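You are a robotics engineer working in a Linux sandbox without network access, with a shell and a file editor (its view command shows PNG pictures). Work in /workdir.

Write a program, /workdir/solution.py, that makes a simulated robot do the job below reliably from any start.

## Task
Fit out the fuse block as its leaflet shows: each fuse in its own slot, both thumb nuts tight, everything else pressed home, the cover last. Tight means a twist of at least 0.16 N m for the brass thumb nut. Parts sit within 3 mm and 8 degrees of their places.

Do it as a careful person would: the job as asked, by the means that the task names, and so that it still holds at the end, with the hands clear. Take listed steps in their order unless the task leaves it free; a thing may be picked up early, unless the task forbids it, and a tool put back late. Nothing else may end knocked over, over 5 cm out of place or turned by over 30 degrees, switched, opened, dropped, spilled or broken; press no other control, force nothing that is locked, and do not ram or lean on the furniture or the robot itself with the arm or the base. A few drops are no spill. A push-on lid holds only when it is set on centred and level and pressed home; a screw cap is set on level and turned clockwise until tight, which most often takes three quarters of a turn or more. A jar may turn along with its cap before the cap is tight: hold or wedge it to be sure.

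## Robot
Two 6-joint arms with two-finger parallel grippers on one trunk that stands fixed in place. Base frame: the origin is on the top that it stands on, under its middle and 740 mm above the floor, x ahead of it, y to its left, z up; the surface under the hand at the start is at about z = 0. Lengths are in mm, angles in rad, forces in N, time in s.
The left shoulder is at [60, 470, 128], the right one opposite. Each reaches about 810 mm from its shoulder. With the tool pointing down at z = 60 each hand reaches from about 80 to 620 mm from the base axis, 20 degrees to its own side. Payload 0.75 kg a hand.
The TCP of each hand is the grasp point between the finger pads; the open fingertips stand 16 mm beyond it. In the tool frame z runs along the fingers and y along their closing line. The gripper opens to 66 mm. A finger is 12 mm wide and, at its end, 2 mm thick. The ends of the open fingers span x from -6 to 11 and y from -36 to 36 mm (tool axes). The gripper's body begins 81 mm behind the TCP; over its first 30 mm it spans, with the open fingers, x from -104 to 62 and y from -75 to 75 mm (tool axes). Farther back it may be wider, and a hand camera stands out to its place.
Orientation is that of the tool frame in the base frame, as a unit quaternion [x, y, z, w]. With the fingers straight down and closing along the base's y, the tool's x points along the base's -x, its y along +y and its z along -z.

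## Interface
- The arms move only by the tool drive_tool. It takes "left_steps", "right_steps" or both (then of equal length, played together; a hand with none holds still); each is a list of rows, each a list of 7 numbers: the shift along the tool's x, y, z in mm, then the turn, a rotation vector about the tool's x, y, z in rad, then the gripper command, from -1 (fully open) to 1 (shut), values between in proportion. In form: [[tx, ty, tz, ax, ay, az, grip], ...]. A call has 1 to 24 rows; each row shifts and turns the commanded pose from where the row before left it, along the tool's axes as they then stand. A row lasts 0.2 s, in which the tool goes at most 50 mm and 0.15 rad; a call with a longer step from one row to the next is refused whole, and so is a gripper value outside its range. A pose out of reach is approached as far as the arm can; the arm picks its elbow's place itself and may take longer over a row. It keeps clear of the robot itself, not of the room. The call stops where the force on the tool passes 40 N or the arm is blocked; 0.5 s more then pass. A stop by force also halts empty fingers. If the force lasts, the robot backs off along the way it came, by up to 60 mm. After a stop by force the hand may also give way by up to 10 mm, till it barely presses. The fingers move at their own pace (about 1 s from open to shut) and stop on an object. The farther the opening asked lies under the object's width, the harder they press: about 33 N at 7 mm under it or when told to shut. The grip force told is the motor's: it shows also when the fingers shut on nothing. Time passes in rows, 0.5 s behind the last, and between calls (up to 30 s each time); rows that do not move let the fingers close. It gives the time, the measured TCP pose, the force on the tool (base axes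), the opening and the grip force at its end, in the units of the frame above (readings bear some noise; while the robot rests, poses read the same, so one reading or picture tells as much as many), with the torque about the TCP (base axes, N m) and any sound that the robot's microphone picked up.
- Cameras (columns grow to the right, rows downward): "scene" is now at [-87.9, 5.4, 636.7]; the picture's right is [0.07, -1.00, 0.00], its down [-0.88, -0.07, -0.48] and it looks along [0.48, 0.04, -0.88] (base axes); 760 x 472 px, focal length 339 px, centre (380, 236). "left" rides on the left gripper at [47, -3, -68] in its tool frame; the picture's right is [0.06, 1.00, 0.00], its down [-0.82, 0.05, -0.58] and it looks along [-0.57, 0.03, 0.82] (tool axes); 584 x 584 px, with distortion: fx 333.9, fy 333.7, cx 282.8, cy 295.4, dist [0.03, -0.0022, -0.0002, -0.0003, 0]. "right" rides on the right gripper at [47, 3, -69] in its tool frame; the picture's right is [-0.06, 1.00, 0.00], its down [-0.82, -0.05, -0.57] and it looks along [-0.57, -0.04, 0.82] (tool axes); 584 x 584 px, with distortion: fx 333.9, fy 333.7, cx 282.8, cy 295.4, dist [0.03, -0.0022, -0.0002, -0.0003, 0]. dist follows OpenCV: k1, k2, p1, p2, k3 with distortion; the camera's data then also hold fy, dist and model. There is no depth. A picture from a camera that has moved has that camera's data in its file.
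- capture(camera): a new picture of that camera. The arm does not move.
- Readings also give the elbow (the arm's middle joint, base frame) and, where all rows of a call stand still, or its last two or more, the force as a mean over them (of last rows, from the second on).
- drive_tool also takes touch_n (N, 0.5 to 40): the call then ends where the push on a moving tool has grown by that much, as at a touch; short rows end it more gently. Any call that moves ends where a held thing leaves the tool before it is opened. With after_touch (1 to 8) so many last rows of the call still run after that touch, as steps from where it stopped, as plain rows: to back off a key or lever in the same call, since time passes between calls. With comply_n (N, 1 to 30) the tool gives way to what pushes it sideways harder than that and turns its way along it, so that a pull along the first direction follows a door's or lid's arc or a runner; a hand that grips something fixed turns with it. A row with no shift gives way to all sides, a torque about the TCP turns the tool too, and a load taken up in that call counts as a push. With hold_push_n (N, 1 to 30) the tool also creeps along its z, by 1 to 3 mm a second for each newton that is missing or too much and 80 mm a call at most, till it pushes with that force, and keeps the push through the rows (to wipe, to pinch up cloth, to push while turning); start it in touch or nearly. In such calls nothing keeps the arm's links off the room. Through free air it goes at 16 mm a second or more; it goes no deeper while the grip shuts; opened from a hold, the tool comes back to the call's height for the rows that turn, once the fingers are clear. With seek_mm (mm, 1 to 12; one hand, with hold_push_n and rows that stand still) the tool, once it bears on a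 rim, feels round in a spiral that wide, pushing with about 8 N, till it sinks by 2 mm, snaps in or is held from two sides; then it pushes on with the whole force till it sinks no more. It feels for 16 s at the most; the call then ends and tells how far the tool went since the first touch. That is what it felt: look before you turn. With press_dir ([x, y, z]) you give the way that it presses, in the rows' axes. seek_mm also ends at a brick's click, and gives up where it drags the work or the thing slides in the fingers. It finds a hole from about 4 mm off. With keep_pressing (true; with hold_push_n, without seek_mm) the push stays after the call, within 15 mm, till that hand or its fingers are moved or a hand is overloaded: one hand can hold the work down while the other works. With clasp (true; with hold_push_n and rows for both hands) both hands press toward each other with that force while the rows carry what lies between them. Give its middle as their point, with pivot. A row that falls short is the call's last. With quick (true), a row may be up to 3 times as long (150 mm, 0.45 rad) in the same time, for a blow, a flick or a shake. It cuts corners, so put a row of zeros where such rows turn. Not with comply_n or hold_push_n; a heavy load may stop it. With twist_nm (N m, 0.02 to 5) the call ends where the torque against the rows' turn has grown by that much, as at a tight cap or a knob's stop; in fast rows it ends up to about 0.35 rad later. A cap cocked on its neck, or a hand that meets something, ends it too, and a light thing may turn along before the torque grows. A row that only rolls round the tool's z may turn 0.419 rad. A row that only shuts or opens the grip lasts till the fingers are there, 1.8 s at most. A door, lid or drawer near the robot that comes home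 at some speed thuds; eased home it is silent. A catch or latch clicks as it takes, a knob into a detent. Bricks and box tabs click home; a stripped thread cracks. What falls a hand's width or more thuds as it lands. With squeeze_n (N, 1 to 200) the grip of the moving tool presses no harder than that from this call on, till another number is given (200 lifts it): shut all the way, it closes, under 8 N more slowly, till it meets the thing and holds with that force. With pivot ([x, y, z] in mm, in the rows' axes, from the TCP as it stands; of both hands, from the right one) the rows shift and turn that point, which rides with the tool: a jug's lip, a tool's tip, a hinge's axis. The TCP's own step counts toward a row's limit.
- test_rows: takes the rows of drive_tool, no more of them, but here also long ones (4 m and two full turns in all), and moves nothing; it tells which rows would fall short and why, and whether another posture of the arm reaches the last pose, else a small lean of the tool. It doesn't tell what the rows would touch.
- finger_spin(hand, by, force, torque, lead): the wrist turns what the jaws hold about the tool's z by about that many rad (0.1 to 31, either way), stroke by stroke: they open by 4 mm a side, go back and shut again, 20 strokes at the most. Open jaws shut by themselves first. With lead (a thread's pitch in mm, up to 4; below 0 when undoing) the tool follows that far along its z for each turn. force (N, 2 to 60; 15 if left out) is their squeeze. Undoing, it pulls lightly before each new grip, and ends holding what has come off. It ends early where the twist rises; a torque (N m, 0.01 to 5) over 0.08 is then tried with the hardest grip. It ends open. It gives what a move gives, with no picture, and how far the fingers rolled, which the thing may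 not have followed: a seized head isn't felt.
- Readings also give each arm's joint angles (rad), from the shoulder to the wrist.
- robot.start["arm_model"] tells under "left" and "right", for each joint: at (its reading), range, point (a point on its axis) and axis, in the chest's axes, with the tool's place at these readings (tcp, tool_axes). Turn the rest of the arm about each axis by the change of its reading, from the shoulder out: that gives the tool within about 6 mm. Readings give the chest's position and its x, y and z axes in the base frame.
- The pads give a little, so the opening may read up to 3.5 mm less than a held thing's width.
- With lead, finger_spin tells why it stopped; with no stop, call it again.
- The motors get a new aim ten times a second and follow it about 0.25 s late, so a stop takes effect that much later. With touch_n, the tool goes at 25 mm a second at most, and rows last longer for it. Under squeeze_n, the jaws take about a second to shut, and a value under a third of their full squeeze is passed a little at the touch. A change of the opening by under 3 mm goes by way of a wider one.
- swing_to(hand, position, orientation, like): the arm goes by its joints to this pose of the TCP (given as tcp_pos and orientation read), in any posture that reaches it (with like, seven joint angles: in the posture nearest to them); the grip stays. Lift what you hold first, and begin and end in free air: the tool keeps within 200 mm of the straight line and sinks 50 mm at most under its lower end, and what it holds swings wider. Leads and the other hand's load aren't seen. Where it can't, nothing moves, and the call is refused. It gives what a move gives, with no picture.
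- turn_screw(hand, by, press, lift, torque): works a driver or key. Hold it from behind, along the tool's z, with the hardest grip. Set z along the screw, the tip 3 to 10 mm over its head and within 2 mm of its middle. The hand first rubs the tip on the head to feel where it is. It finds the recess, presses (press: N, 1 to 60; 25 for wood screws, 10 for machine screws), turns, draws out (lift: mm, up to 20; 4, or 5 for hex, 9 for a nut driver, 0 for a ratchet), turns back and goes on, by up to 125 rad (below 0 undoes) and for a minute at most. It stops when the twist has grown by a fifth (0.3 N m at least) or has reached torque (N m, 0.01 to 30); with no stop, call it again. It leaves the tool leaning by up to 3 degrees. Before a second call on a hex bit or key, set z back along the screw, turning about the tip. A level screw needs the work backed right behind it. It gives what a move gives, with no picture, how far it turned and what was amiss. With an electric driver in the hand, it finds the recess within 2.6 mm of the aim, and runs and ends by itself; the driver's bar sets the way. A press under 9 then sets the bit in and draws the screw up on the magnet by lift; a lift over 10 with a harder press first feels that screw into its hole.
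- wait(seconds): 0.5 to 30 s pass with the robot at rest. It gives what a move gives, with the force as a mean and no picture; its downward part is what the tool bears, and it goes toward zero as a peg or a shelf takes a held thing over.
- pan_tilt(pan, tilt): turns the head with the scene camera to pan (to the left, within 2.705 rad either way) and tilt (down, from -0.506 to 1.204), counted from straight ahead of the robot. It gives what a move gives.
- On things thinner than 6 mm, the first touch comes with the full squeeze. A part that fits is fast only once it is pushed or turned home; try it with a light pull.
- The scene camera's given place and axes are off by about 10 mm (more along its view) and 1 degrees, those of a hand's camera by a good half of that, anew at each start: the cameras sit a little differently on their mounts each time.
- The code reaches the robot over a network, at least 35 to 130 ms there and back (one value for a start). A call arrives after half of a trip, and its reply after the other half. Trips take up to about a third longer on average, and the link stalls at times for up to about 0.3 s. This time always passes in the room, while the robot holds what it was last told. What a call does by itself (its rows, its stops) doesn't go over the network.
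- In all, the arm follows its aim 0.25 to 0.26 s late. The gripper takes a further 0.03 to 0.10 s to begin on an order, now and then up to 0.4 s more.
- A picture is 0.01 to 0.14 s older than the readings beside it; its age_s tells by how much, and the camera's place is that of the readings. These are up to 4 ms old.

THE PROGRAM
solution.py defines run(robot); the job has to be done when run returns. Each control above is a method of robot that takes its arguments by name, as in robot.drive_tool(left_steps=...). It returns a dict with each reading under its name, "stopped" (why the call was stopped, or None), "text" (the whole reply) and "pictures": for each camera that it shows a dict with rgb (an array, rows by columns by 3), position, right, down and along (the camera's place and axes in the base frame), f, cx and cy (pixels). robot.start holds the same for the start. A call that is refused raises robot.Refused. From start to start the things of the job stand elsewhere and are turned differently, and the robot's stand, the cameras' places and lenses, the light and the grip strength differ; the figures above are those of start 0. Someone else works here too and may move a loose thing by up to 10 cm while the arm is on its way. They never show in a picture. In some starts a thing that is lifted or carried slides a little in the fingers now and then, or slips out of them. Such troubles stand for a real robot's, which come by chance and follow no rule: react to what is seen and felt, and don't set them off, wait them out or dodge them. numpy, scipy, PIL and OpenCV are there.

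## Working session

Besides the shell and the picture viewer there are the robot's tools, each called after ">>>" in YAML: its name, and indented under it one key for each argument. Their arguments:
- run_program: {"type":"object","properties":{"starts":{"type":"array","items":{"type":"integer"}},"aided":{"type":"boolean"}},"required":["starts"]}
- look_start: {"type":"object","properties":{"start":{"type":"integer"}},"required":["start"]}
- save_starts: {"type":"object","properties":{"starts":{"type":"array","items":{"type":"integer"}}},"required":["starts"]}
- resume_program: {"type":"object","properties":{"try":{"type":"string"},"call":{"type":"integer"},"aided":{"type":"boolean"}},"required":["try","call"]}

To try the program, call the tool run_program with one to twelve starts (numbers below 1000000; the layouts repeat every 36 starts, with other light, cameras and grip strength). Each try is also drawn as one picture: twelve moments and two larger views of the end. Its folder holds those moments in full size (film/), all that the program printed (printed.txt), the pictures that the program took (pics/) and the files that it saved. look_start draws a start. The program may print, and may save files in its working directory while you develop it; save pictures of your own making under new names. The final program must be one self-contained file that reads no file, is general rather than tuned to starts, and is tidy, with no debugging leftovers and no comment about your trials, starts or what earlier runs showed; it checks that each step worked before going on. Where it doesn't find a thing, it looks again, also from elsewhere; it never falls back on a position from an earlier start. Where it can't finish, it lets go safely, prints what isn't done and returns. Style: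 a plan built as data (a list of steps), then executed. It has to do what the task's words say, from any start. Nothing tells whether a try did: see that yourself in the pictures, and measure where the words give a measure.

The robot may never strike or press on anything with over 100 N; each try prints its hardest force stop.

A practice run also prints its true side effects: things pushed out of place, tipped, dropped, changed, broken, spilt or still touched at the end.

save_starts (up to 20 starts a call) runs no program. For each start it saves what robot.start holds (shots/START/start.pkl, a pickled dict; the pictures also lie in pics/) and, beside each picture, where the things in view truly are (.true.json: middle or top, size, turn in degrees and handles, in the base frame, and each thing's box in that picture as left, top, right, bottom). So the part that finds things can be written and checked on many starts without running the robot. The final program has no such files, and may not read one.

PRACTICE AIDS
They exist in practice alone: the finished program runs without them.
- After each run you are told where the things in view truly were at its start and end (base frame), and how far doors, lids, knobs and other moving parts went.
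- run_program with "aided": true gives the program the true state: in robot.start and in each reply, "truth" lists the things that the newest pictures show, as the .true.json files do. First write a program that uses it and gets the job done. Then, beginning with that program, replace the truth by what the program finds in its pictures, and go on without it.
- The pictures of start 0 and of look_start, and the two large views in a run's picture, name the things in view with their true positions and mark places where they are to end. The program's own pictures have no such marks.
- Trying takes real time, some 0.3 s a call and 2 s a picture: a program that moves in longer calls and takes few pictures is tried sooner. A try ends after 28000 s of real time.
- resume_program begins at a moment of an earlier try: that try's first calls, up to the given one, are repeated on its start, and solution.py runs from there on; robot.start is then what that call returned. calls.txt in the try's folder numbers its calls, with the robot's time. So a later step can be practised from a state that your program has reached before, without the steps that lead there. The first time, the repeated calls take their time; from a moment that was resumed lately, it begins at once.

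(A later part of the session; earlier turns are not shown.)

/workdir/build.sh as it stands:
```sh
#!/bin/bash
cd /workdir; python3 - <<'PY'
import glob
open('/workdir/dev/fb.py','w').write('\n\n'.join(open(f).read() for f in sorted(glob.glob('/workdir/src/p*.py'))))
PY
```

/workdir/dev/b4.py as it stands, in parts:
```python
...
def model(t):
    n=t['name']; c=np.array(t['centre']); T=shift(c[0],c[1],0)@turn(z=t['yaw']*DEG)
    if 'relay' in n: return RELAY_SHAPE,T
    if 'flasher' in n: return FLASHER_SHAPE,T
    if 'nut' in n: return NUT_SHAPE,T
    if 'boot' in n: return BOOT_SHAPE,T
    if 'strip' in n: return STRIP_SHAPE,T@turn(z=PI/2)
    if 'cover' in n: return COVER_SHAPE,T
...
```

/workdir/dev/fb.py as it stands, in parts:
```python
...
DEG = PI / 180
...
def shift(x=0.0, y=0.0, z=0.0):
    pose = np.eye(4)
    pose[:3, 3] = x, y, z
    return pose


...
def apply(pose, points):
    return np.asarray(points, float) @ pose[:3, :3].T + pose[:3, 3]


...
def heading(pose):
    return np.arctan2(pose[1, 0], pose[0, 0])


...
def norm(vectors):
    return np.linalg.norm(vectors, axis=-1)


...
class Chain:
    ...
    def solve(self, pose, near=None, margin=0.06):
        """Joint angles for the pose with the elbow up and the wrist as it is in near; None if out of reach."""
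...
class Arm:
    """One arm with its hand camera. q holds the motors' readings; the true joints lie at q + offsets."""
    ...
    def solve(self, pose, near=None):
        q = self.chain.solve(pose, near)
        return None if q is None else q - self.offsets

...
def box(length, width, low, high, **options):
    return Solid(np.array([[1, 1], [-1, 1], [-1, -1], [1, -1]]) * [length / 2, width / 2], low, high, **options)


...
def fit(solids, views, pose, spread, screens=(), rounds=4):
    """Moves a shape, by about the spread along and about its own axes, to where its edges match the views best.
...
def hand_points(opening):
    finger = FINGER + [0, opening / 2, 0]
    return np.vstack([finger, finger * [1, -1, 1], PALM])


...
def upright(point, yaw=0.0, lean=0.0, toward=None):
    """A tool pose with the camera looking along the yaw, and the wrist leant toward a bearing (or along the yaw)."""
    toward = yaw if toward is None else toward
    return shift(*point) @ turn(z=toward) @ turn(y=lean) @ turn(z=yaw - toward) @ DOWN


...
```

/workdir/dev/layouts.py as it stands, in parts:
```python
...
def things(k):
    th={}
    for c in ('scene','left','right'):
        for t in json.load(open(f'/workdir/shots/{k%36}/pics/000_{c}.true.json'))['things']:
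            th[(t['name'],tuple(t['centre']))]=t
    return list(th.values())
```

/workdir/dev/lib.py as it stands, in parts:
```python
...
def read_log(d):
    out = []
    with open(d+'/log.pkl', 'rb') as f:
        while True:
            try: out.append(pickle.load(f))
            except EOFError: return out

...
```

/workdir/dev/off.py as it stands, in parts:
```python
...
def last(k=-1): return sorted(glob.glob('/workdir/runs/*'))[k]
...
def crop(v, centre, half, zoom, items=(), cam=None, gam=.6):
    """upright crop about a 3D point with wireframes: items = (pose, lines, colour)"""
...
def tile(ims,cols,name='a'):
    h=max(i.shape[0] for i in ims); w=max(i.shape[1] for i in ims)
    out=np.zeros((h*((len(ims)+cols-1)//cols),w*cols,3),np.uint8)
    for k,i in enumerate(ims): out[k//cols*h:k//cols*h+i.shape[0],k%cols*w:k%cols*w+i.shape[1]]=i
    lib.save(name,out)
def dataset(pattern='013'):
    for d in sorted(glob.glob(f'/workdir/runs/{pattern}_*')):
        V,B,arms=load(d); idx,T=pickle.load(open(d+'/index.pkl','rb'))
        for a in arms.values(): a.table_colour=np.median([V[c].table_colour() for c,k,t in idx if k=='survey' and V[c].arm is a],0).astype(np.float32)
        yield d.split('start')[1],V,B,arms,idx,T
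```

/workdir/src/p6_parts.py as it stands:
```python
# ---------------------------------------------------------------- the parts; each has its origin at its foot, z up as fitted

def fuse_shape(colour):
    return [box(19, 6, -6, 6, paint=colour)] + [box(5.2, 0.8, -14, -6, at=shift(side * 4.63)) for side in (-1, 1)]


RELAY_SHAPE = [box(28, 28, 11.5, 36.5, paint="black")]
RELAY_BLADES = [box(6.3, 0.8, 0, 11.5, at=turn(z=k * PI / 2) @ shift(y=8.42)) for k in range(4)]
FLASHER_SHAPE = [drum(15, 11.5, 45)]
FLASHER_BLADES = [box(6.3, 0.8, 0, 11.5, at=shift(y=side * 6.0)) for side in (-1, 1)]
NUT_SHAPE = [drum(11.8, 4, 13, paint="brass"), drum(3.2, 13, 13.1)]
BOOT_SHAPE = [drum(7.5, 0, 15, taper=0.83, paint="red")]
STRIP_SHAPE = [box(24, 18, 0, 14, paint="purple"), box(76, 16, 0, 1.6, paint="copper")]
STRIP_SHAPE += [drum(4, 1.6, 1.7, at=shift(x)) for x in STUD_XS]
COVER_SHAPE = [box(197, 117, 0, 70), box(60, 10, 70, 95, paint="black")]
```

```bash
cd /workdir; cat dev/ex.py dev/off.py dev/lib.py dev/layouts.py; cat solution.py
```

```text
import sys, time, pickle
import lib
from fb import *
_f=open('out.txt','w')
def P(*a): print(*a,file=_f,flush=True)
def O(p, yaw=0, pitch=0, roll=0):
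    return shift(*p) @ turn(z=yaw*DEG) @ turn(y=pitch*DEG) @ turn(x=roll*DEG) @ DOWN
def jump(arm, pose, rest=1):
    q = arm.solve(pose)
    assert q is not None, pose
    s = arm.drive([q+arm.expected_lag(q,0)], rest)
    if s: P('stop', s)
def watch_pose(arm, target, az, el, dist):
    d=np.array([np.cos(az*DEG)*np.cos(el*DEG),np.sin(az*DEG)*np.cos(el*DEG),-np.sin(el*DEG)])
    return shift(*(np.array(target)-d*(dist-83))) @ O([0,0,0],az,el-55)
def park(a): jump(a, O([330, 420*(1 if a.side=='left' else -1), 280]))
def setup(robot):
    rb = lib.Log(robot)
    L, R = Arm(rb, 'left'), Arm(rb, 'right')
    cal = Calibration([L, R])
    R.swing(R.solve(O([330, -420, 280]))); L.swing(L.solve(O([300, 100, 240])))
    b = np.array([245, 0, 0.])
    for a, s in ((L, 1), (R, -1)):
        vs = []
        for d, yaw, pitch, roll in (((30, 0, 190), 0, 10, 0), ((10, 10, 150), -80, 0, 0), ((0, -10, 140), 80, 10, 0), ((0, 30, 130), 0, 15, -20), ((0, 30, 130), -90, -30, 0)):
            T=O(b+np.array(d)*[1, s, 1], yaw*s, pitch, roll*s)
            if a.solve(T) is None: P('unreachable'); continue
            jump(a, T, 2)
            v = a.look(); vs.append(v)
            if not cal.add_block(v, True): P('no block')
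            else: b = np.r_[cal.block[:2, 3], 0]
        cal.add_fingers(vs); cal.update()
        park(a); a.table_colour=a.look().table_colour()
    P('block', cal.values[:3])
    pickle.dump(dict(values=cal.values,block=cal.block,table={a.side:a.table_colour for a in (L,R)},arms={a.side:(a.offsets,a.mount,a.given_mount) for a in (L,R)}),open('cal.pkl','wb'))
    return rb, L, R, cal
def truth(robot, name):
    return [t for t in robot.start['truth'] if t['name']==name]
def snap(a, name):
    v=a.look(); cv2.imwrite(name+'.png', v.rgb[::-1,::-1,::-1]); P('pic',name,a.robot.n); return v
def tail(a):
    t=a.reply['text'].split('\n')
    return [l for l in t if not l.startswith(('left_','right_','clock','chest','head','left joints','right joints'))]
def state(a, tag, ref=np.eye(4)):
    P(tag, round(a.reply['clock'],1), 'p',gap(ref,a.pose())[:3], 'r',gap(ref,a.pose())[3:]/DEG, 'F',a.force,'op',a.opening, a.reply[a.side+'_finger_force'], tail(a))
def best_yaw(a, p, yaw, period, pref=None):
    opts=[(yaw+k*period) for k in range(-8,9)]
    opts=[(y,a.solve(O(p,y))) for y in opts if -180<y<=180]
    return min([o for o in opts if o[1] is not None], key=lambda o: abs(o[1][5]))[0]
def grab(a, T, opening, squeeze=200):
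    a.set_opening(opening)
    jump(a, shift(z=110)@T); jump(a, shift(z=45)@T)
    a.settle(shift(z=25)@T, 1.0); state(a,'over',T)
    a.ease(a.solve(T,a.q)); a.settle(T,1.0,3); state(a,'down',T)
    a.set_opening(0, squeeze_n=squeeze); a.drive([],2); state(a,'shut',T)
    return a.pose()
SURVEY=(((130,440,250),-90,25),((410,380,280),-90,30),((380,380,280),20,25),((400,140,280),45,30),((200,60,280),0,30))
def go(a,q,solids,rest=1): a.follow(route(a,q,hand_points(a.opening),solids),rest)
def viewpoints(arm, point, solids):
    d=(point-arm.chain.shoulder)[:2]; out=np.arctan2(d[1],d[0]); u=np.r_[d/norm(d),0]
    opts=[]; pts=hand_points(66)
    for spin,lean,back,z in product((0,-50,50,-100,100),(0,20,-15),(0,45,90),(90,135)):
        T=upright(point*[1,1,0]-back*u+[0,0,z],out+spin*DEG,lean*DEG,out)
        q=arm.solve(T)
        if q is None or q[2]>2.6: continue
        ray=point-(T@arm.mount)[:3,3]; loc=apply(inv(T@arm.mount),point); x,y=loc[:2]/loc[2]
        if abs(x)>0.25+max(0,-y-0.25) or abs(y)>0.6: continue
        cost=norm(ray)+150*(1+ray[2]/norm(ray))+0.1*abs(spin)+0.3*abs(lean)
        opts.append((cost,spin,q,T))
    opts.sort(key=lambda o:o[0])
    for c,s,q,T in opts:
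        if clearance(apply(T,pts),solids)>20: yield s,q

def model(t):
    n=t['name']; c=np.array(t['centre']); T=shift(c[0],c[1],0)@turn(z=t['yaw']*DEG)
    if 'relay' in n: return RELAY_SHAPE,T
    if 'flasher' in n: return FLASHER_SHAPE,T
    if 'nut' in n: return NUT_SHAPE,T
    if 'boot' in n: return BOOT_SHAPE,T
    if 'strip' in n: return STRIP_SHAPE,T@turn(z=PI/2)
    if 'cover' in n: return COVER_SHAPE,T
def two_views(a,point,solids):
    used=[]; vs=[]
    for spin,q in viewpoints(a,np.array(point),solids):
        if any(abs(spin-u)<60 for u in used): continue
        used.append(spin); go(a,q,solids,2); vs.append(a.look())
        if len(used)==2: break
    return vs
def locate(a,t,solids):
    sh,p=model(t); rot=0.1*(sh not in (FLASHER_SHAPE,NUT_SHAPE,BOOT_SHAPE))
    vs=two_views(a,t['centre'],solids)
    p,m=fit(sh,vs,p,[8,8,1,0,0,rot]); p,m=fit(sh,vs,p,[2,2,2,0,0,rot])
    P('located',t['name'],p[:3,3],heading(p)/DEG,m)
    return sh,p
def in_hand(a,sh,held,spread,name=None):
    v=a.look(); p,m=fit(sh,[v],v.hand@held,spread); new=inv(v.hand)@p
    P('in hand',a.robot.n,gap(held,new)[:3],gap(held,new)[3:]/DEG,round(m,2))
    return new,v
def block_here(v,cal):
    s=sight_block(v,cal.block,0.3)
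    if s is None: P('no block'); return cal.block
    B=v.pose@inv(s[0]); P('block here',gap(cal.block,B)[:3],gap(cal.block,B)[3:]/DEG); return B
def pstate(a,tag,held,place):
    g=inv(place)@a.pose()@held
    P(tag,a.robot.n,round(a.reply['clock'],1),'p',g[:3,3],'r',rotvec(g)/DEG,'F',a.force,'op',a.opening,tail(a))

def cached(robot, d):
    rb = lib.Log(robot)
    L, R = Arm(rb, 'left'), Arm(rb, 'right')
    cal = Calibration([L, R]); c=pickle.load(open(f'/workdir/runs/{d}/cal.pkl','rb')); pickle.dump(c,open('cal.pkl','wb'))
    cal.values=c['values']; cal.block=c['block']
    for a in (L,R): a.offsets,a.mount,a.given_mount=c['arms'][a.side]; a.table_colour=c['table'][a.side]
    R.swing(R.solve(O([330, -420, 280]))); L.swing(L.solve(O([330, 420, 280])))
    return rb,L,R,cal

def resumed(robot, d):
    log=lib.read_log(f'/workdir/runs/{d}'); now=robot.start
    class W:
        start={**log[0][3],**{k:v for k,v in now.items() if k!='pictures'}}; Refused=robot.Refused
        def __getattr__(self,n): return getattr(robot,n)
    for c,p in W.start['pictures'].items(): p['rgb']=np.zeros((4,4,3),np.uint8)
    rb = lib.Log(W())
    L, R = Arm(rb, 'left'), Arm(rb, 'right')
    cal = Calibration([L, R]); c=pickle.load(open(f'/workdir/runs/{d}/cal.pkl','rb')); pickle.dump(c,open('cal.pkl','wb'))
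    cal.values=c['values']; cal.block=c['block']
    for a in (L,R): a.offsets,a.mount,a.given_mount=c['arms'][a.side]; a.table_colour=c['table'][a.side]
    return rb,L,R,cal
def find(robot,name,k=0): return [t for t in robot.start['truth'] if name in t['name']][k]
def carry(a,place,held,high=40):
    jump(a,shift(z=max(0,150-a.pose()[2,3]))@a.pose())
    jump(a,shift(z=high+30)@place@inv(held))
    a.swing(a.solve(shift(z=high)@place@inv(held),a.q))
def down(a,place,held,z,speed=15,learn=True): return a.ease(a.solve(shift(z=z)@place@inv(held),a.q),speed,learn=learn)
def release(a,opening,up=50):
    a.press(0); a.set_opening(opening); a.drive([],1); a.ease(a.solve(shift(z=up)@a.pose(),a.q),60,learn=False)

def flat_fit(sh,vs,c,z=3):
    best=(0,None)
    for yaw in np.arange(12)*PI/6:
        p=shift(c[0],c[1],z)@turn(z=yaw)@turn(x=PI/2)
        p,m=fit(sh,vs,p,[5,0,5,0,.2,0],rounds=2)
        if m>best[0]: best=(m,p)
    p,m=fit(sh,vs,best[1],[1,0.5,1,0,.05,0])
    P('flat',p[:3,3],heading(p)/DEG,m)
    return p
import lib, pickle, glob
from fb import *
class _R: pass
def last(k=-1): return sorted(glob.glob('/workdir/runs/*'))[k]
def load(d):
    log=lib.read_log(d)
    r=_R(); r.start=log[0][3]
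    arms={h:Arm(r,h) for h in ('left','right')}
    c=pickle.load(open(d+'/cal.pkl','rb'))
    for h,a in arms.items(): a.offsets,a.mount,a.given_mount=c['arms'][h]
    V={}
    for n,cam,p,rr in lib.load_pics(d):
        if n==0 or cam=='scene': continue
        for a in arms.values(): a.read(rr)
        a=arms[cam]; V[n]=View(p,a,a.q); V[n].truth=rr.get('truth'); V[n].tools={h:b.pose() for h,b in arms.items()}
    for h,a in arms.items():
        a.table_colour=c.get('table',{}).get(h)
    return V,c['block'],arms
def wbox(x,y,z0,z1,cx=0,cy=0):
    c=np.array([[cx+a*x/2,cy+b*y/2,z] for z in (z0,z1) for a,b in ((1,1),(1,-1),(-1,-1),(-1,1))])
    return [c[[0,1,2,3,0]],c[[4,5,6,7,4]]]+[c[[i,i+4]] for i in range(4)]
def ring(r,z,cx=0,cy=0):
    t=np.linspace(0,2*PI,40); return [np.c_[cx+r*np.cos(t),cy+r*np.sin(t),z+0*t]]
def print_lines():
    return sum([wbox(l,w,0,0,x,y)[:1] for x,y,l,w,_ in block_print()],[])
def crop(v, centre, half, zoom, items=(), cam=None, gam=.6):
    """upright crop about a 3D point with wireframes: items = (pose, lines, colour)"""
    c=v.project(np.array(centre,float),cam); n=int(2*half*zoom)
    M=np.array([[-zoom,0,n/2+zoom*c[0]],[0,-zoom,n/2+zoom*c[1]]])
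    im=cv2.warpAffine(v.rgb,M,(n,n),flags=cv2.INTER_CUBIC); im=np.uint8((im/255.)**gam*255)
    for pose,lines,col in items:
        for l in lines:
            p=v.project(apply(pose,l),cam)@M[:,:2].T+M[:,2]
            cv2.polylines(im,[np.int32(p*8)],False,col,1,cv2.LINE_AA,3)
    return im
def grid(im, u0, v0, res, step=10):
    im=im.copy()
    for k in range(-400,400,step):
        j=int((k-u0)/res); i=int((v0-k)/res)
        if 0<=j<im.shape[1]: im[::4,j]=(255,0,0); cv2.putText(im,str(k),(j+1,10),0,.35,(255,255,0))
        if 0<=i<im.shape[0]: im[i,::4]=(255,0,0); cv2.putText(im,str(k),(0,i-1),0,.35,(255,255,0))
    return im
def plane(v, cam, o, eu, ev, u0, u1, v0, v1, res, step=10, gam=.6):
    us=np.arange(u0,u1,res); vs=np.arange(v1,v0,-res)
    X=np.array(o)+us[None,:,None]*np.array(eu)+vs[:,None,None]*np.array(ev)
    im=cv2.remap(v.rgb,*np.moveaxis(v.project(X,cam).astype(np.float32),-1,0),cv2.INTER_CUBIC)
    return grid(np.uint8((im/255.)**gam*255),u0,v1,res,step)
RED=(255,0,0); GRN=(0,255,0)
def show(v, solids, pose, half=60, zoom=4, gam=.7, text='', centre=None, screens=()):
    c3=apply(pose,np.mean([s.corners.mean(0) for s in solids],0)) if centre is None else centre
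    im=crop(v,c3,half,zoom,gam=gam); c=v.project(c3); n=im.shape[0]
    for s,pts,pix,ac,rim,w in visible_edges(v,solids,pose,screens):
        for p,r in zip(n/2+zoom*(c-pix),rim): cv2.circle(im,tuple(np.int32(p*8)),8,(0,255,0) if r else (0,255,255),-1,cv2.LINE_AA,3)
    cv2.putText(im,text,(2,12),0,.42,(255,255,0)); return im
def tile(ims,cols,name='a'):
    h=max(i.shape[0] for i in ims); w=max(i.shape[1] for i in ims)
    out=np.zeros((h*((len(ims)+cols-1)//cols),w*cols,3),np.uint8)
    for k,i in enumerate(ims): out[k//cols*h:k//cols*h+i.shape[0],k%cols*w:k%cols*w+i.shape[1]]=i
    lib.save(name,out)
def dataset(pattern='013'):
    for d in sorted(glob.glob(f'/workdir/runs/{pattern}_*')):
        V,B,arms=load(d); idx,T=pickle.load(open(d+'/index.pkl','rb'))
        for a in arms.values(): a.table_colour=np.median([V[c].table_colour() for c,k,t in idx if k=='survey' and V[c].arm is a],0).astype(np.float32)
        yield d.split('start')[1],V,B,arms,idx,T
import os, time, pickle
import numpy as np
from scipy.spatial.transform import Rotation as Rot
np.set_printoptions(precision=2, suppress=True, linewidth=200)

def pose(r, h):
    return np.array(r[h+'_tcp_pos'], float), Rot.from_quat(r[h+'_orientation']).as_matrix()

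def rows_between(p0, R0, p1, R1, grip, step=45., turn=0.14):
    rv = Rot.from_matrix(R0.T @ R1).as_rotvec()
    n = int(max(1, np.ceil(np.linalg.norm(p1-p0)/step), np.ceil(np.linalg.norm(rv)/turn)))
    rows = []
    R = R0
    for i in range(n):
        rows.append([*(R.T @ (p1-p0)/n), *(rv/n), grip])
        R = R @ Rot.from_rotvec(rv/n).as_matrix()
    return [[float(v) for v in r] for r in rows]

DOWN = np.diag([-1., 1, -1])
def ori(yaw=0, pitch=0, roll=0):
    return Rot.from_euler('ZYX', [yaw, pitch, roll], degrees=True).as_matrix() @ DOWN

class Log:
    """Wraps the robot and keeps every call and reply."""
    def __init__(self, robot):
        self.robot = robot; self.start = robot.start; self.Refused = robot.Refused
        self.f = open('log.pkl', 'wb'); self.n = 0; self.r = robot.start
        self.dump('start', {}, robot.start)
    def dump(self, name, kw, r):
        q = dict(r)
        q['pictures'] = {c: {k: (v if k != 'rgb' else None) for k, v in p.items()} for c, p in r.get('pictures', {}).items()}
        for c, p in r.get('pictures', {}).items():
            import cv2
            os.makedirs('raw', exist_ok=True)
            cv2.imwrite(f'raw/{self.n:04d}_{c}.png', p['rgb'][..., ::-1])
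        pickle.dump((self.n, name, kw, q), self.f); self.f.flush()
    def __getattr__(self, name):
        def call(**kw):
            r = getattr(self.robot, name)(**kw)
            self.n += 1
            self.dump(name, kw, r)
            if 'left_tcp_pos' in r: self.r = r
            return r
        return call

def read_log(d):
    out = []
    with open(d+'/log.pkl', 'rb') as f:
        while True:
            try: out.append(pickle.load(f))
            except EOFError: return out

J6 = [0, 1, 3, 4, 5, 6]
def rotm(v):
    return Rot.from_rotvec(v).as_matrix()
def rvec(R):
    return Rot.from_matrix(R).as_rotvec()
class Chain:
    def __init__(self, model, chest=(0, 0, 128.)):
        self.q0 = np.array(model['at'])[J6]
        self.lim = np.array(model['range'])[J6]
        self.pt = np.array(model['point'])[J6] + chest
        self.ax = np.array(model['axis'])[J6]; self.ax /= np.linalg.norm(self.ax, axis=1)[:, None]
        self.tcp = np.array(model['tcp']) + chest
        self.R = Rot.from_matrix(np.array(model['tool_axes']).T).as_matrix()
    def fk(self, q, jac=False):
        R = np.eye(3); t = np.zeros(3); P = []; A = []
        for j in range(6):
            P.append(R @ self.pt[j] + t); A.append(R @ self.ax[j])
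            Q = rotm(self.ax[j]*(q[j]-self.q0[j]))
            t = t + R @ (self.pt[j] - Q @ self.pt[j]); R = R @ Q
        p = R @ self.tcp + t
        if jac:
            P = np.array(P); A = np.array(A)
            return p, R @ self.R, np.vstack([np.cross(A, p-P).T, A.T])
        return p, R @ self.R
    def ik(self, p, R, q):
        q = np.array(q, float)
        for _ in range(50):
            p0, R0, J = self.fk(q, True)
            e = np.r_[p-p0, rvec(R @ R0.T)*200]
            if np.abs(e).max() < 1e-3: break
            J = J*np.array([1, 1, 1, 200, 200, 200])[:, None]
            dq = np.linalg.solve(J.T @ J + 1*np.eye(6), J.T @ e)
            q += dq*min(1, 0.3/np.abs(dq).max())
        return q
def joints(r, h): return np.array(r[h+'_joint angles'])[J6]

import cv2
def load_pics(d):
    out = []; last = None
    for n, name, kw, r in read_log(d):
        if 'left_tcp_pos' in r: last = r
        for c, p in r['pictures'].items():
            p = dict(p); p['rgb'] = cv2.imread(f'{d}/raw/{n:04d}_{c}.png')[..., ::-1].copy()
            out.append((n, c, p, last))
    return out
def cam_pose(p):
    return np.array(p['position'], float), Rot.from_matrix(np.array([p['right'], p['down'], p['along']]).T).as_matrix()
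def project(pic, C, R, X):
    Y = (np.asarray(X, float)-C) @ R
    x, y = Y[..., 0]/Y[..., 2], Y[..., 1]/Y[..., 2]
    k1, k2, p1, p2, k3 = pic.get('dist', np.zeros(5))
    r2 = x*x+y*y; s = 1+r2*(k1+r2*(k2+r2*k3))
    return np.stack([pic['f']*(x*s+2*p1*x*y+p2*(r2+2*x*x))+pic['cx'], pic.get('fy', pic['f'])*(y*s+p1*(r2+2*y*y)+2*p2*x*y)+pic['cy']], -1)
def ortho(pic, C, R, z, x0, x1, y0, y1, res):
    xs = np.arange(x1, x0, -res); ys = np.arange(y1, y0, -res)
    X = np.stack(np.broadcast_arrays(xs[:, None], ys[None], z), -1)
    uv = project(pic, C, R, X).astype(np.float32)
    return cv2.remap(pic['rgb'], uv[..., 0], uv[..., 1], cv2.INTER_CUBIC)
def save(name, rgb): cv2.imwrite('/workdir/view/'+name+'.png', np.ascontiguousarray(rgb[..., ::-1]))
import json, numpy as np
def things(k):
    th={}
    for c in ('scene','left','right'):
        for t in json.load(open(f'/workdir/shots/{k%36}/pics/000_{c}.true.json'))['things']:
            th[(t['name'],tuple(t['centre']))]=t
    return list(th.values())
import sys; sys.path.insert(0, '/workdir/dev')
from ex import *
def run(robot):
    rb, L, R, cal = cached(robot,'018_start0'); a=L; B=cal.block
    solids=fixtures(B)
    for colour,c,slot in (('green',(268,469,3),3),('orange',(350,230,3),2),('yellow',(327,156,3),1)):
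        sh=fuse_shape(colour); a.set_opening(66)
        p=flat_fit(sh,two_views(a,c,solids),c)
        yaw=best_yaw(a,p[:3,3]+[0,0,15],heading(p)/DEG+90,180)
        T=O(np.r_[p[:2,3],17.0],yaw)@shift(-3.2)
        grab(a,T,32)
        held=inv(a.pose())@p; held[1,3]=0
        stage=B@shift(22,47,3)@turn(z=PI)@turn(x=PI/2)
        if (stage[:3,2])[1]<0: stage=B@shift(22,47,3)@turn(x=PI/2)
        opts=[s for s in (stage,stage@turn(z=PI)) if (s@inv(held))[2,2]<-0.9]
        stage=opts[0]
        carry(a,stage,held,25); down(a,stage,held,4); down(a,stage,held,-1,10,False); pstate(a,'laid',held,stage)
        release(a,32,40)
        v=a.look(); block_here(v,cal)
        p=flat_fit(sh,[v],stage[:3,3],43)
        if p[2,1]<0: p=p@turn(z=PI)
        # fuse frame: y up, z toward head (+y of block). tool z down and toward blades, tool x down and toward head
        s=np.sqrt(.5); G=np.eye(4); G[:3,2]=[0,-s,-s]; G[:3,0]=[0,-s,s]; G[:3,1]=np.cross(G[:3,2],G[:3,0])
        G=shift(0,-3+0.6,3)@G@shift(-8.3,0,-17)
        T=p@G; P('q',a.solve(T))
        a.swing(a.solve(shift(z=40)@T)); a.settle(shift(z=12)@T,0.7); a.look()
        a.ease(a.solve(shift(z=-2)@T,a.q),10,learn=False); state(a,'down',T); a.look()
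        a.set_opening(0); a.drive([],2); state(a,'shut',T)
        held=inv(a.pose())@p; held[1,3]=0
        a.ease(a.solve(shift(z=40)@T,a.q),60,learn=False)
        in_hand(a,sh,held,[0,.5,.5,0,0,0])
        place=[B@shift(FUSE_X,FUSE_YS[slot],6)@turn(z=k) for k in (0,PI)]
        place=[s for s in place if (s@inv(held))[1,2]<0][0]
        P('q',a.solve(place@inv(held)))
        jump(a,shift(z=35)@place@inv(held),3); pstate(a,'rolled',held,place); P(a.q,a.lag*1000)
        _,v=in_hand(a,sh,held,[0,.5,.5,0,0,0]); block_here(v,cal)
        down(a,place,held,12); pstate(a,'hover',held,place); a.look()
        down(a,place,held,6,10,False); pstate(a,'on',held,place)
        d=(a.pose()[:3,:3].T@[0,0,-1]).tolist()
        a.drive([],2,hold_push_n=20,seek_mm=3,press_dir=d); pstate(a,'seek',held,place)
        in_hand(a,sh,held,[0,.5,.5,.05,0,0])
        if not a.reply['stopped']: a.swing(a.q)
        pstate(a,'sync',held,place)
        a.set_opening(30); a.drive([],1); a.ease(a.solve(shift(z=50)@a.pose(),a.q),60,learn=False); a.look()
        jump(a,shift(z=100)@a.pose()); jump(a,O([300,200,200]))
```

View /workdir/start0/pics/000_scene.png

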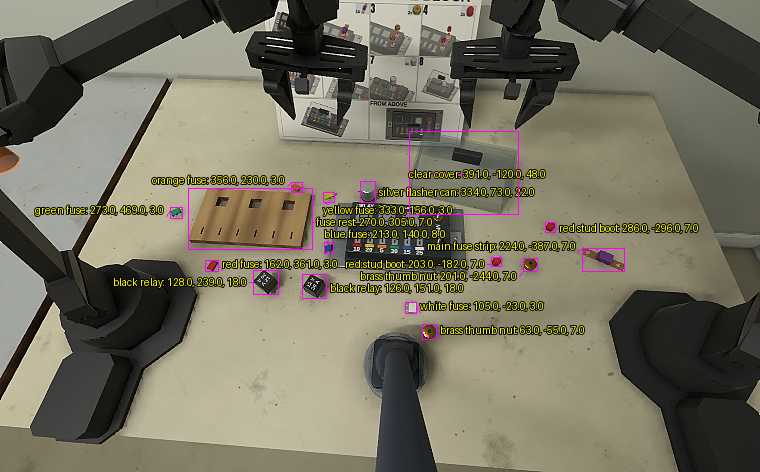

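```bash
cd /workdir; cat dev/b4.py dev/b7.py dev/b8.py dev/plot.py; python3 -c "
import sys; sys.path.insert(0,'dev')
from layouts import things
for t in things(0): print(t)
"; ls view | head -50; df -h /workdir | tail -1
```

```text
from off import *
import sys
def model(t):
    n=t['name']; c=np.array(t['centre']); T=shift(c[0],c[1],0)@turn(z=t['yaw']*DEG)
    if 'relay' in n: return RELAY_SHAPE,T
    if 'flasher' in n: return FLASHER_SHAPE,T
    if 'nut' in n: return NUT_SHAPE,T
    if 'boot' in n: return BOOT_SHAPE,T
    if 'strip' in n: return STRIP_SHAPE,T@turn(z=PI/2)
    if 'cover' in n: return COVER_SHAPE,T
if __name__=='__main__':
  ims=[]
  for s,V,B,arms,idx,T in dataset():
    if s not in sys.argv[1].split(','): continue
    for t in T:
        if not any(n in t['name'] for n in sys.argv[2].split(',')): continue
        vs=[V[c] for c,k,u in idx if k=='close' and u==t]
        sh,p=model(t); rot=0.1*(sh not in (FLASHER_SHAPE,NUT_SHAPE,BOOT_SHAPE))
        p,m=fit(sh,vs,p,[8,8,1,0,0,rot]); p,m=fit(sh,vs,p,[2,2,2,0,0,rot])
        ps=[fit(sh,[v],p,[1,1,0,0,0,rot/3]) for v in vs]
        print(s,t['name'],'%.2f'%m,p[:3,3]-np.r_[t['centre'][:2],0],[ (gap(p,q)[:2],round(mm,2)) for q,mm in ps])
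        h=int(sys.argv[3])
        for v in vs: ims.append(show(v,sh,p,h,140/h,text=s+' %.2f'%m))
  tile(ims,4)
from off import *
import sys
V,B,arms=load(last())
ims=[]
for n in map(int,sys.argv[1].split(',')):
    v=V[n]; ims.append(crop(v,apply(v.hand,[3,0,15]),130,1.5,gam=.6)); cv2.putText(ims[-1],str(n),(2,12),0,.45,(255,0,0))
tile(ims,3)
from off import *
from layouts import things
log=lib.read_log(last()); r=type('R',(),{})(); r.start=log[0][3]
arms={h:Arm(r,h) for h in ('left','right')}
s=np.sqrt(.5)
for h,sg in (('left',1),('right',1),('left',-1)):
  a=arms[h]; print(h,'lean',sg)
  for bx,by in product((196,250,300),(-95,0,104)):
    out=[]
    for y in (-39,76):
        T=upright((bx-24,by+y+sg*12,62),-sg*PI/2,-45*DEG)
        q=a.chain.solve(T,margin=-1); out.append(q)
    print(bx,by,*out)
import numpy as np, cv2
def plot(name, panels, w=1200, h=170):
    ims=[]
    cols=[(255,0,0),(0,0,255),(0,150,0),(0,0,0),(200,0,200),(0,150,200)]
    for title,*ys in panels:
        im=np.full((h,w,3),255,np.uint8)
        lo=min(np.min(y) for y in ys); hi=max(np.max(y) for y in ys)+1e-9
        for y,c in zip(ys,cols):
            p=np.c_[np.linspace(40,w-5,len(y)),h-8-(np.array(y)-lo)/(hi-lo)*(h-16)]
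            cv2.polylines(im,[np.int32(p*8)],False,c,1,cv2.LINE_AA,3)
            if len(y)<300:
                for q in p: cv2.circle(im,(int(q[0]),int(q[1])),1,c,-1)
        cv2.putText(im,f'{hi:.1f} {title}',(0,12),0,.45,(0,0,0)); cv2.putText(im,f'{lo:.1f}',(0,h-4),0,.45,(0,0,0))
        im[-1]=0; ims.append(im)
    cv2.imwrite(f'/workdir/view/{name}.png',np.vstack(ims))
{'name': 'main fuse strip', 'centre': [224.0, -387.0, 7.0], 'size': [18.0, 76.0, 14.0], 'yaw': 156.0, 'tilt': 0, 'foot_top_z': [0.0, 14.0]}
{'name': 'orange fuse', 'centre': [356.0, 230.0, 3.0], 'size': [6.0, 19.0, 20.0], 'yaw': 151.0, 'tilt': 90, 'foot_top_z': [0.0, 6.0]}
{'name': 'red fuse', 'centre': [162.0, 361.0, 3.0], 'size': [6.0, 19.0, 20.0], 'yaw': -107.0, 'tilt': 90, 'foot_top_z': [0.0, 6.0]}
{'name': 'blue fuse', 'centre': [213.0, 140.0, 8.0], 'size': [6.0, 19.0, 20.0], 'yaw': -90.0, 'tilt': 90, 'foot_top_z': [0.0, 16.0]}
{'name': 'yellow fuse', 'centre': [333.0, 156.0, 3.0], 'size': [6.0, 19.0, 20.0], 'yaw': 33.0, 'tilt': 90, 'foot_top_z': [0.0, 6.0]}
{'name': 'white fuse', 'centre': [105.0, -23.0, 3.0], 'size': [6.0, 19.0, 20.0], 'yaw': -91.0, 'tilt': 90, 'foot_top_z': [0.0, 6.0]}
{'name': 'green fuse', 'centre': [273.0, 469.0, 3.0], 'size': [6.0, 19.0, 20.0], 'yaw': 39.0, 'tilt': 90, 'foot_top_z': [0.0, 6.0]}
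{'name': 'black relay', 'centre': [128.0, 239.0, 18.0], 'size': [28.0, 28.0, 36.0], 'yaw': 149.0, 'tilt': 0, 'foot_top_z': [0.0, 37.0]}
{'name': 'black relay', 'centre': [126.0, 151.0, 18.0], 'size': [28.0, 28.0, 36.0], 'yaw': -24.0, 'tilt': 0, 'foot_top_z': [0.0, 37.0]}
{'name': 'silver flasher can', 'centre': [334.0, 73.0, 22.0], 'size': [30.0, 30.0, 45.0], 'yaw': 156.0, 'tilt': 0, 'foot_top_z': [0.0, 45.0], 'box': [548, 89, 587, 143]}
{'name': 'brass thumb nut', 'centre': [63.0, -55.0, 7.0], 'size': [24.0, 24.0, 13.0], 'yaw': 157.0, 'tilt': 0, 'foot_top_z': [0.0, 13.0]}
{'name': 'red stud boot', 'centre': [286.0, -296.0, 7.0], 'size': [15.0, 15.0, 15.0], 'yaw': 138.0, 'tilt': 0, 'foot_top_z': [0.0, 15.0], 'box': [49, 68, 80, 93]}
{'name': 'brass thumb nut', 'centre': [201.0, -244.0, 7.0], 'size': [24.0, 24.0, 13.0], 'yaw': -157.0, 'tilt': 0, 'foot_top_z': [0.0, 13.0]}
{'name': 'red stud boot', 'centre': [203.0, -182.0, 7.0], 'size': [15.0, 15.0, 15.0], 'yaw': -49.0, 'tilt': 0, 'foot_top_z': [0.0, 15.0]}
{'name': 'clear cover', 'centre': [391.0, -120.0, 48.0], 'size': [197.0, 117.0, 95.0], 'yaw': 78.0, 'tilt': 0, 'foot_top_z': [0.0, 95.0], 'box': [171, 112, 476, 314]}
{'name': 'fuse rest', 'centre': [270.0, 305.0, 7.0], 'size': [224.0, 124.0, 14.0], 'yaw': -90.0, 'tilt': 0, 'foot_top_z': [0.0, 14.0]}
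a.png
b.png
m0.png
m1.png
m2.png
m3.png
/dev/vda        252G  2.5G   79G   4% /
```

```bash
cd /workdir/dev; cat > c1.py <<'E'
from off import *
from b4 import model
import sys
from scipy.optimize import minimize
data=[]
for s,V,B,arms,idx,T in dataset():
    for t in T:
        if 'cover' not in t['name']: continue
        vs=[V[c] for c,k,u in idx if k=='close' and u==t]
        if not vs: continue
        sh,p=model(t)
        p,m=fit(sh,vs,p,[8,8,1,0,0,.05]); p,m=fit(sh,vs,p,[2,2,2,0,0,.02])
        print(s,t['centre'],t['yaw'],p[:3,3],heading(p)/DEG,round(m,2),len(vs))
        data.append((s,vs,p))
    if len(data)>=4: break
ims=[]
for s,vs,p in data:
    for v in vs: ims.append(crop(v,apply(p,[0,0,60]),230,0.7,gam=.8))
tile(ims,4)
E
python3 c1.py
```

```text
0 [391.0, -120.0, 48.0] 78.0 [ 383.48 -120.5    -0.36] 78.11631609622164 0.41 2
13 [383.0, -357.0, 48.0] 140.0 [ 384.38 -359.84   -0.9 ] 140.49556015940286 0.37 2
14 [377.0, -334.0, 48.0] 15.0 [ 382.75 -336.68    0.63] 15.18682194881375 0.4 2
17 [352.0, -377.0, 48.0] 26.0 [ 346.41 -372.43   -0.65] 25.956040028540606 0.35 2
```

View /workdir/view/a.png

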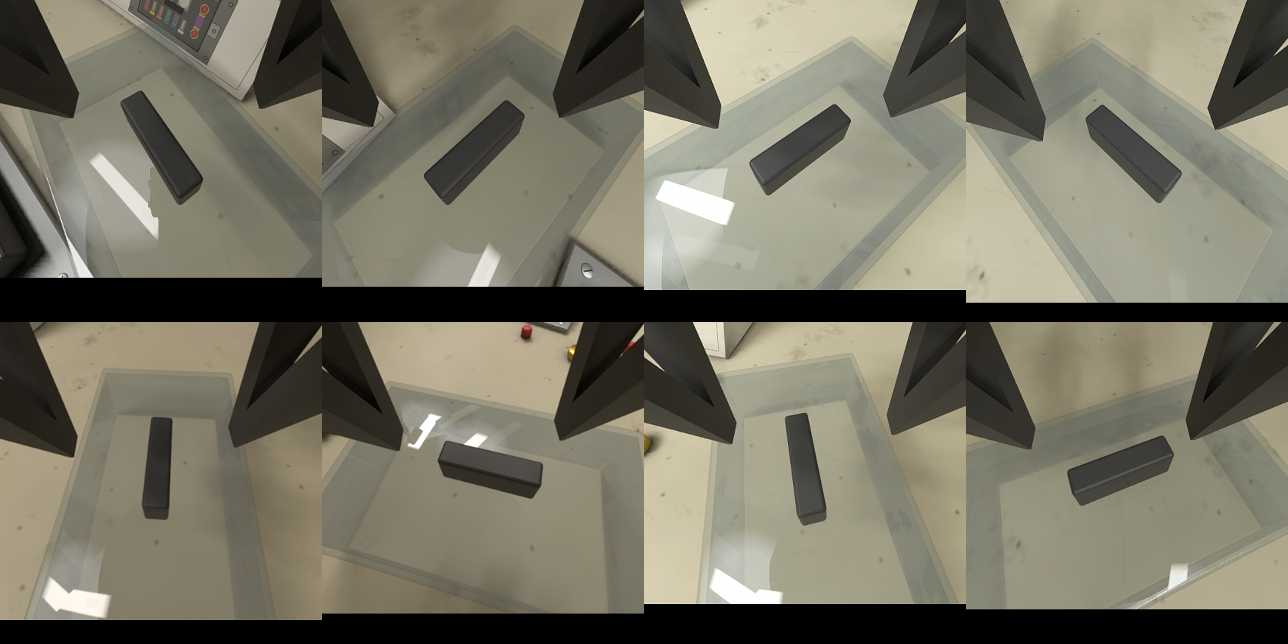

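```bash
cd /workdir/dev; cat > c1.py <<'E'
from off import *
from b4 import model
data=[]
for s,V,B,arms,idx,T in dataset():
    for t in T:
        if 'cover' not in t['name']: continue
        vs=[V[c] for c,k,u in idx if k=='close' and u==t]
        if not vs: continue
        sh,p=model(t)
        p,m=fit(sh,vs,p,[8,8,1,0,0,.05]); p,m=fit(sh,vs,p,[2,2,2,0,0,.02])
        data.append((s,vs,p))
    if len(data)>=5: break
def score(sh): 
    r=[fit(sh,vs,p,[2,2,2,0,0,.02],rounds=3) for s,vs,p in data]
    return np.mean([m for p,m in r]),np.mean([p[2,3] for p,m in r]),r
for L in (48,50,52,54):
  for W in (11,12,13):
    print(L,W,[np.round(score([box(L,W,lo,95,paint='black')])[:2],2) for lo in (71,73,75,77)])
E
python3 c1.py
```

```text
48 11 [array([0.49, 0.26]), array([0.43, 1.1 ]), array([ 0.44, -0.86]), array([ 0.43, -0.16])]
48 12 [array([0.55, 0.07]), array([ 0.48, -1.57]), array([ 0.47, -1.32]), array([ 0.46, -1.  ])]
48 13 [array([ 0.71, -1.35]), array([ 0.65, -1.21]), array([ 0.57, -1.29]), array([ 0.53, -1.08])]
50 11 [array([0.48, 0.65]), array([ 0.46, -0.65]), array([ 0.47, -1.95]), array([ 0.44, -0.01])]
50 12 [array([ 0.55, -0.25]), array([ 0.48, -1.83]), array([ 0.49, -1.96]), array([ 0.47, -2.18])]
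50 13 [array([ 0.71, -1.28]), array([ 0.65, -1.21]), array([ 0.57, -1.29]), array([ 0.53, -1.04])]
52 11 [array([0.51, 0.07]), array([ 0.47, -1.1 ]), array([ 0.47, -1.15]), array([0.46, 0.07])]
52 12 [array([ 0.55, -0.01]), array([ 0.49, -1.2 ]), array([ 0.49, -2.13]), array([ 0.47, -2.52])]
52 13 [array([ 0.73, -0.95]), array([ 0.67, -1.21]), array([ 0.58, -1.27]), array([ 0.53, -0.85])]
54 11 [array([ 0.55, -0.56]), array([ 0.52, -2.02]), array([ 0.5 , -1.76]), array([0.49, 1.53])]
54 12 [array([ 0.61, -0.5 ]), array([ 0.54, -1.51]), array([ 0.54, -1.77]), array([ 0.52, -1.09])]
54 13 [array([ 0.8 , -1.18]), array([ 0.72, -1.14]), array([ 0.62, -1.02]), array([ 0.6 , -0.91])]
```

```bash
cd /workdir/dev; sed -i '/^for L in/,$d' c1.py; cat >> c1.py <<'E'
for L in (54,55,56,57):
  for W in (13,14,15):
    print(L,W,[np.round(score([box(L,W,lo,95,paint='black')])[:2],2) for lo in (68,69,70,71)])
H=box(56,14,70,95,paint='black')
m,z,r=score([H]); data=[(s,vs,p) for (s,vs,_),(p,_) in zip(data,r)]
for L,W in ((197,117),(195,115),(199,119),(193,113)):
  print(L,W,[round(np.mean([fit([box(L,W,0,hi)],vs,p,[.3,.3,.3,0,0,.003],rounds=2)[1] for s,vs,p in data]),2) for hi in (66,68,69,70,71,72)])
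E
python3 c1.py
```

```text
54 13 [array([ 0.7 , -0.23]), array([ 0.75, -0.37]), array([ 0.79, -1.09]), array([ 0.8 , -1.18])]
54 14 [array([ 0.58, -1.85]), array([ 0.59, -1.93]), array([ 0.58, -0.81]), array([ 0.61, -1.93])]
54 15 [array([0.52, 0.44]), array([0.53, 0.21]), array([ 0.54, -0.08]), array([ 0.53, -0.65])]
55 13 [array([ 0.69, -0.55]), array([ 0.74, -0.58]), array([ 0.78, -0.81]), array([ 0.81, -1.61])]
55 14 [array([ 0.56, -2.3 ]), array([ 0.57, -2.4 ]), array([ 0.58, -2.26]), array([ 0.57, -2.67])]
55 15 [array([0.49, 0.1 ]), array([ 0.51, -0.52]), array([ 0.53, -0.75]), array([ 0.53, -1.08])]
56 13 [array([ 0.6 , -0.62]), array([ 0.64, -0.91]), array([ 0.68, -1.18]), array([ 0.69, -1.73])]
56 14 [array([ 0.49, -1.33]), array([ 0.53, -2.94]), array([ 0.54, -3.01]), array([ 0.54, -2.44])]
56 15 [array([ 0.44, -0.04]), array([0.44, 0.1 ]), array([ 0.46, -1.42]), array([ 0.45, -1.86])]
57 13 [array([ 0.58, -1.16]), array([ 0.61, -0.55]), array([ 0.63, -0.84]), array([ 0.66, -1.46])]
57 14 [array([ 0.49, -2.54]), array([ 0.49, -2.89]), array([ 0.49, -2.18]), array([ 0.5 , -2.26])]
57 15 [array([0.39, 0.76]), array([ 0.42, -0.34]), array([ 0.43, -0.67]), array([ 0.42, -1.3 ])]
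197 117 [np.float64(0.23), np.float64(0.28), np.float64(0.44), np.float64(0.45), np.float64(0.45), np.float64(0.42)]
195 115 [np.float64(0.32), np.float64(0.22), np.float64(0.23), np.float64(0.35), np.float64(0.42), np.float64(0.44)]
199 119 [np.float64(0.25), np.float64(0.36), np.float64(0.36), np.float64(0.35), np.float64(0.32), np.float64(0.22)]
193 113 [np.float64(0.35), np.float64(0.32), np.float64(0.24), np.float64(0.22), np.float64(0.29), np.float64(0.38)]
```

```bash
cd /workdir; sed -i 's/^COVER_SHAPE = .*/COVER_SHAPE = [box(197, 117, 0, 70.5), box(54.5, 12.8, 70.5, 95, paint="black")]/' src/p6_parts.py; ./build.sh; cd dev; cat > c2.py <<'E'
from off import *
log=lib.read_log(last()); r=type('R',(),{})(); r.start=log[0][3]
L,R=Arm(r,'left'),Arm(r,'right')
print(L.chain.limits, R.chain.limits)
res=[]
for x,y,z,lean,az in product((250,300),(0,50,100),(220,270),(45,60,75,90),(-90,-110,-130)):
    # holder: tool z leaning toward az (fingers point to az)
    T=upright((x,y,z),az*DEG,-lean*DEG)
    q=L.solve(T)
    if q is None or abs(q[4])<0.5: continue
    tip=apply(T,[0,0,30]); axis=T[:3,2]
    for el,daz,dist in product((35,20,5,-10),(0,30,-30,60),(120,)):
        a2=(az+180+daz)*DEG
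        d=np.array([np.cos(a2)*np.cos(el*DEG),np.sin(a2)*np.cos(el*DEG),np.sin(el*DEG)])
        off=np.degrees(np.arccos(-d@axis))
        if off>35: continue
        for up in (0,15,25):  # target above picture centre
            W=upright((0,0,0),a2,-(el+55-up)*DEG); C=W@R.mount
            W=shift(*(tip-d*dist-C[:3,3]))@W
            q2=R.solve(W)
            if q2 is None or abs(q2[4])<0.4: continue
            low=apply(W,hand_points(66))[:,2].min()
            dd=np.min(norm(apply(W,hand_points(66))[:,None]-np.vstack([apply(T,hand_points(30)),tip])[None]))
            res.append((off,low,dd,(x,y,z,lean,az),(el,daz,up),q,q2))
res=[r for r in res if r[1]>130 and r[2]>50]
res.sort(key=lambda r:r[0]+10*abs(r[5][3])+10*abs(r[6][3]))
print(len(res))
for r in res[:25]: print(*[np.round(np.array(x),2) for x in r])
E
python3 c2.py
```

```text
[[-3.05  3.05]
 [-1.82  1.22]
 [ 0.03  3.11]
 [-3.05  3.05]
 [-1.83  2.2 ]
 [-3.05  3.05]] [[-3.05  3.05]
 [-1.82  1.22]
 [ 0.03  3.11]
 [-3.05  3.05]
 [-1.83  2.2 ]
 [-3.05  3.05]]
813
5.0 195.86 56.94 [ 250   50  270   75 -110] [20  0 25] [ 0.75  0.03  1.9   1.45  1.11 -1.84] [ 1.21 -0.02  1.88  0.02  0.4  -0.02]
5.0 195.86 56.94 [ 250  100  270   75 -110] [20  0 25] [ 0.64 -0.07  2.01  1.42  1.21 -1.88] [ 1.26  0.13  1.7  -0.06  0.44  0.08]
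5.0 195.86 56.94 [ 300  100  270   75 -110] [20  0 25] [ 0.55  0.06  1.86  1.39  1.3  -1.87] [ 1.14  0.19  1.62  0.14  0.47 -0.18]
10.0 188.63 56.94 [ 250  100  270   60 -110] [20  0 25] [ 0.69 -0.1   1.88  1.09  1.17 -1.59] [ 1.26  0.15  1.7  -0.07  0.42  0.08]
5.0 195.86 56.94 [ 300   50  270   75 -110] [20  0 25] [ 0.66  0.15  1.74  1.41  1.2  -1.82] [ 1.08  0.05  1.81  0.26  0.43 -0.32]
5.0 211.81 56.94 [ 300  100  270   90 -110] [ 5  0 25] [ 0.53  0.13  1.96  1.66  1.41 -2.09] [ 1.15  0.25  1.35  0.05  0.93 -0.1 ]
10.0 188.63 56.94 [ 300  100  270   60 -110] [20  0 25] [ 0.61  0.03  1.73  1.08  1.26 -1.61] [ 1.14  0.2   1.62  0.14  0.45 -0.18]
5.0 211.81 56.94 [ 250  100  270   90 -110] [ 5  0 25] [ 0.61  0.    2.12  1.71  1.35 -2.14] [ 1.26  0.19  1.44 -0.02  0.9   0.04]
5.0 161.81 56.94 [ 300  100  220   90 -110] [ 5  0 25] [ 0.53  0.22  2.02  1.69  1.43 -2.25] [ 1.15  0.27  1.49  0.06  0.77 -0.11]
5.0 211.81 56.94 [ 250   50  270   90 -110] [ 5  0 25] [ 0.73  0.1   2.    1.77  1.24 -2.13] [ 1.21  0.03  1.65  0.01  0.85 -0.01]
5.0 161.81 56.94 [ 250  100  220   90 -110] [ 5  0 25] [ 0.61  0.11  2.19  1.75  1.37 -2.32] [ 1.26  0.21  1.58 -0.03  0.74  0.05]
5.0 211.81 56.94 [ 300  100  270   90 -130] [ 5  0 25] [ 0.53  0.33  1.66  1.5   1.72 -2.  ] [ 1.29  0.29  1.3  -0.28  1.    0.5 ]
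5.0 161.81 56.94 [ 300  100  220   90 -130] [ 5  0 25] [ 0.53  0.41  1.72  1.48  1.71 -2.14] [ 1.29  0.31  1.44 -0.32  0.85  0.56]
5.0 195.86 56.94 [ 300    0  270   75 -110] [20  0 25] [ 0.76  0.25  1.6   1.41  1.12 -1.76] [ 1.01 -0.09  1.97  0.4   0.43 -0.5 ]
5.0 211.81 56.94 [ 300   50  270   90 -110] [ 5  0 25] [ 0.65  0.21  1.85  1.71  1.31 -2.07] [ 1.09  0.1   1.56  0.1   0.88 -0.17]
5.0 211.81 56.94 [ 300   50  270   90 -130] [ 5  0 25] [ 0.63  0.41  1.53  1.55  1.64 -1.94] [ 1.26  0.12  1.53 -0.27  0.93  0.48]
5.0 211.81 56.94 [ 300    0  270   90 -130] [ 5  0 25] [ 0.71  0.52  1.36  1.57  1.56 -1.87] [ 1.21 -0.03  1.72 -0.25  0.88  0.44]
5.0 161.81 56.94 [ 250   50  220   90 -110] [ 5  0 25] [ 0.73  0.19  2.07  1.82  1.28 -2.3 ] [ 1.21  0.06  1.78  0.01  0.69 -0.01]
10.0 188.63 56.94 [ 300   50  270   60 -110] [20  0 25] [ 0.71  0.13  1.6   1.07  1.18 -1.53] [ 1.08  0.06  1.81  0.26  0.41 -0.33]
5.0 161.81 56.94 [ 300   50  220   90 -130] [ 5  0 25] [ 0.63  0.49  1.59  1.54  1.63 -2.08] [ 1.26  0.15  1.66 -0.31  0.78  0.55]
5.0 211.81 56.94 [ 250    0  270   90 -110] [ 5  0 25] [ 0.83  0.2   1.86  1.81  1.15 -2.11] [ 1.16 -0.12  1.82  0.05  0.83 -0.08]
5.0 161.81 56.94 [ 300   50  220   90 -110] [ 5  0 25] [ 0.65  0.3   1.91  1.75  1.33 -2.23] [ 1.09  0.13  1.7   0.11  0.72 -0.19]
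5.0 161.81 56.94 [ 300    0  220   90 -130] [ 5  0 25] [ 0.71  0.58  1.43  1.58  1.56 -2.01] [ 1.21 -0.    1.85 -0.29  0.73  0.5 ]
5.0 211.81 56.94 [ 250  100  270   90 -130] [ 5  0 25] [ 0.6   0.21  1.85  1.52  1.66 -2.06] [ 1.4   0.25  1.36 -0.35  1.02  0.64]
5.0 195.86 56.94 [ 300  100  270   75 -130] [20  0 25] [ 0.55  0.27  1.57  1.28  1.64 -1.87] [ 1.32  0.23  1.56 -0.6   0.62  0.81]
```

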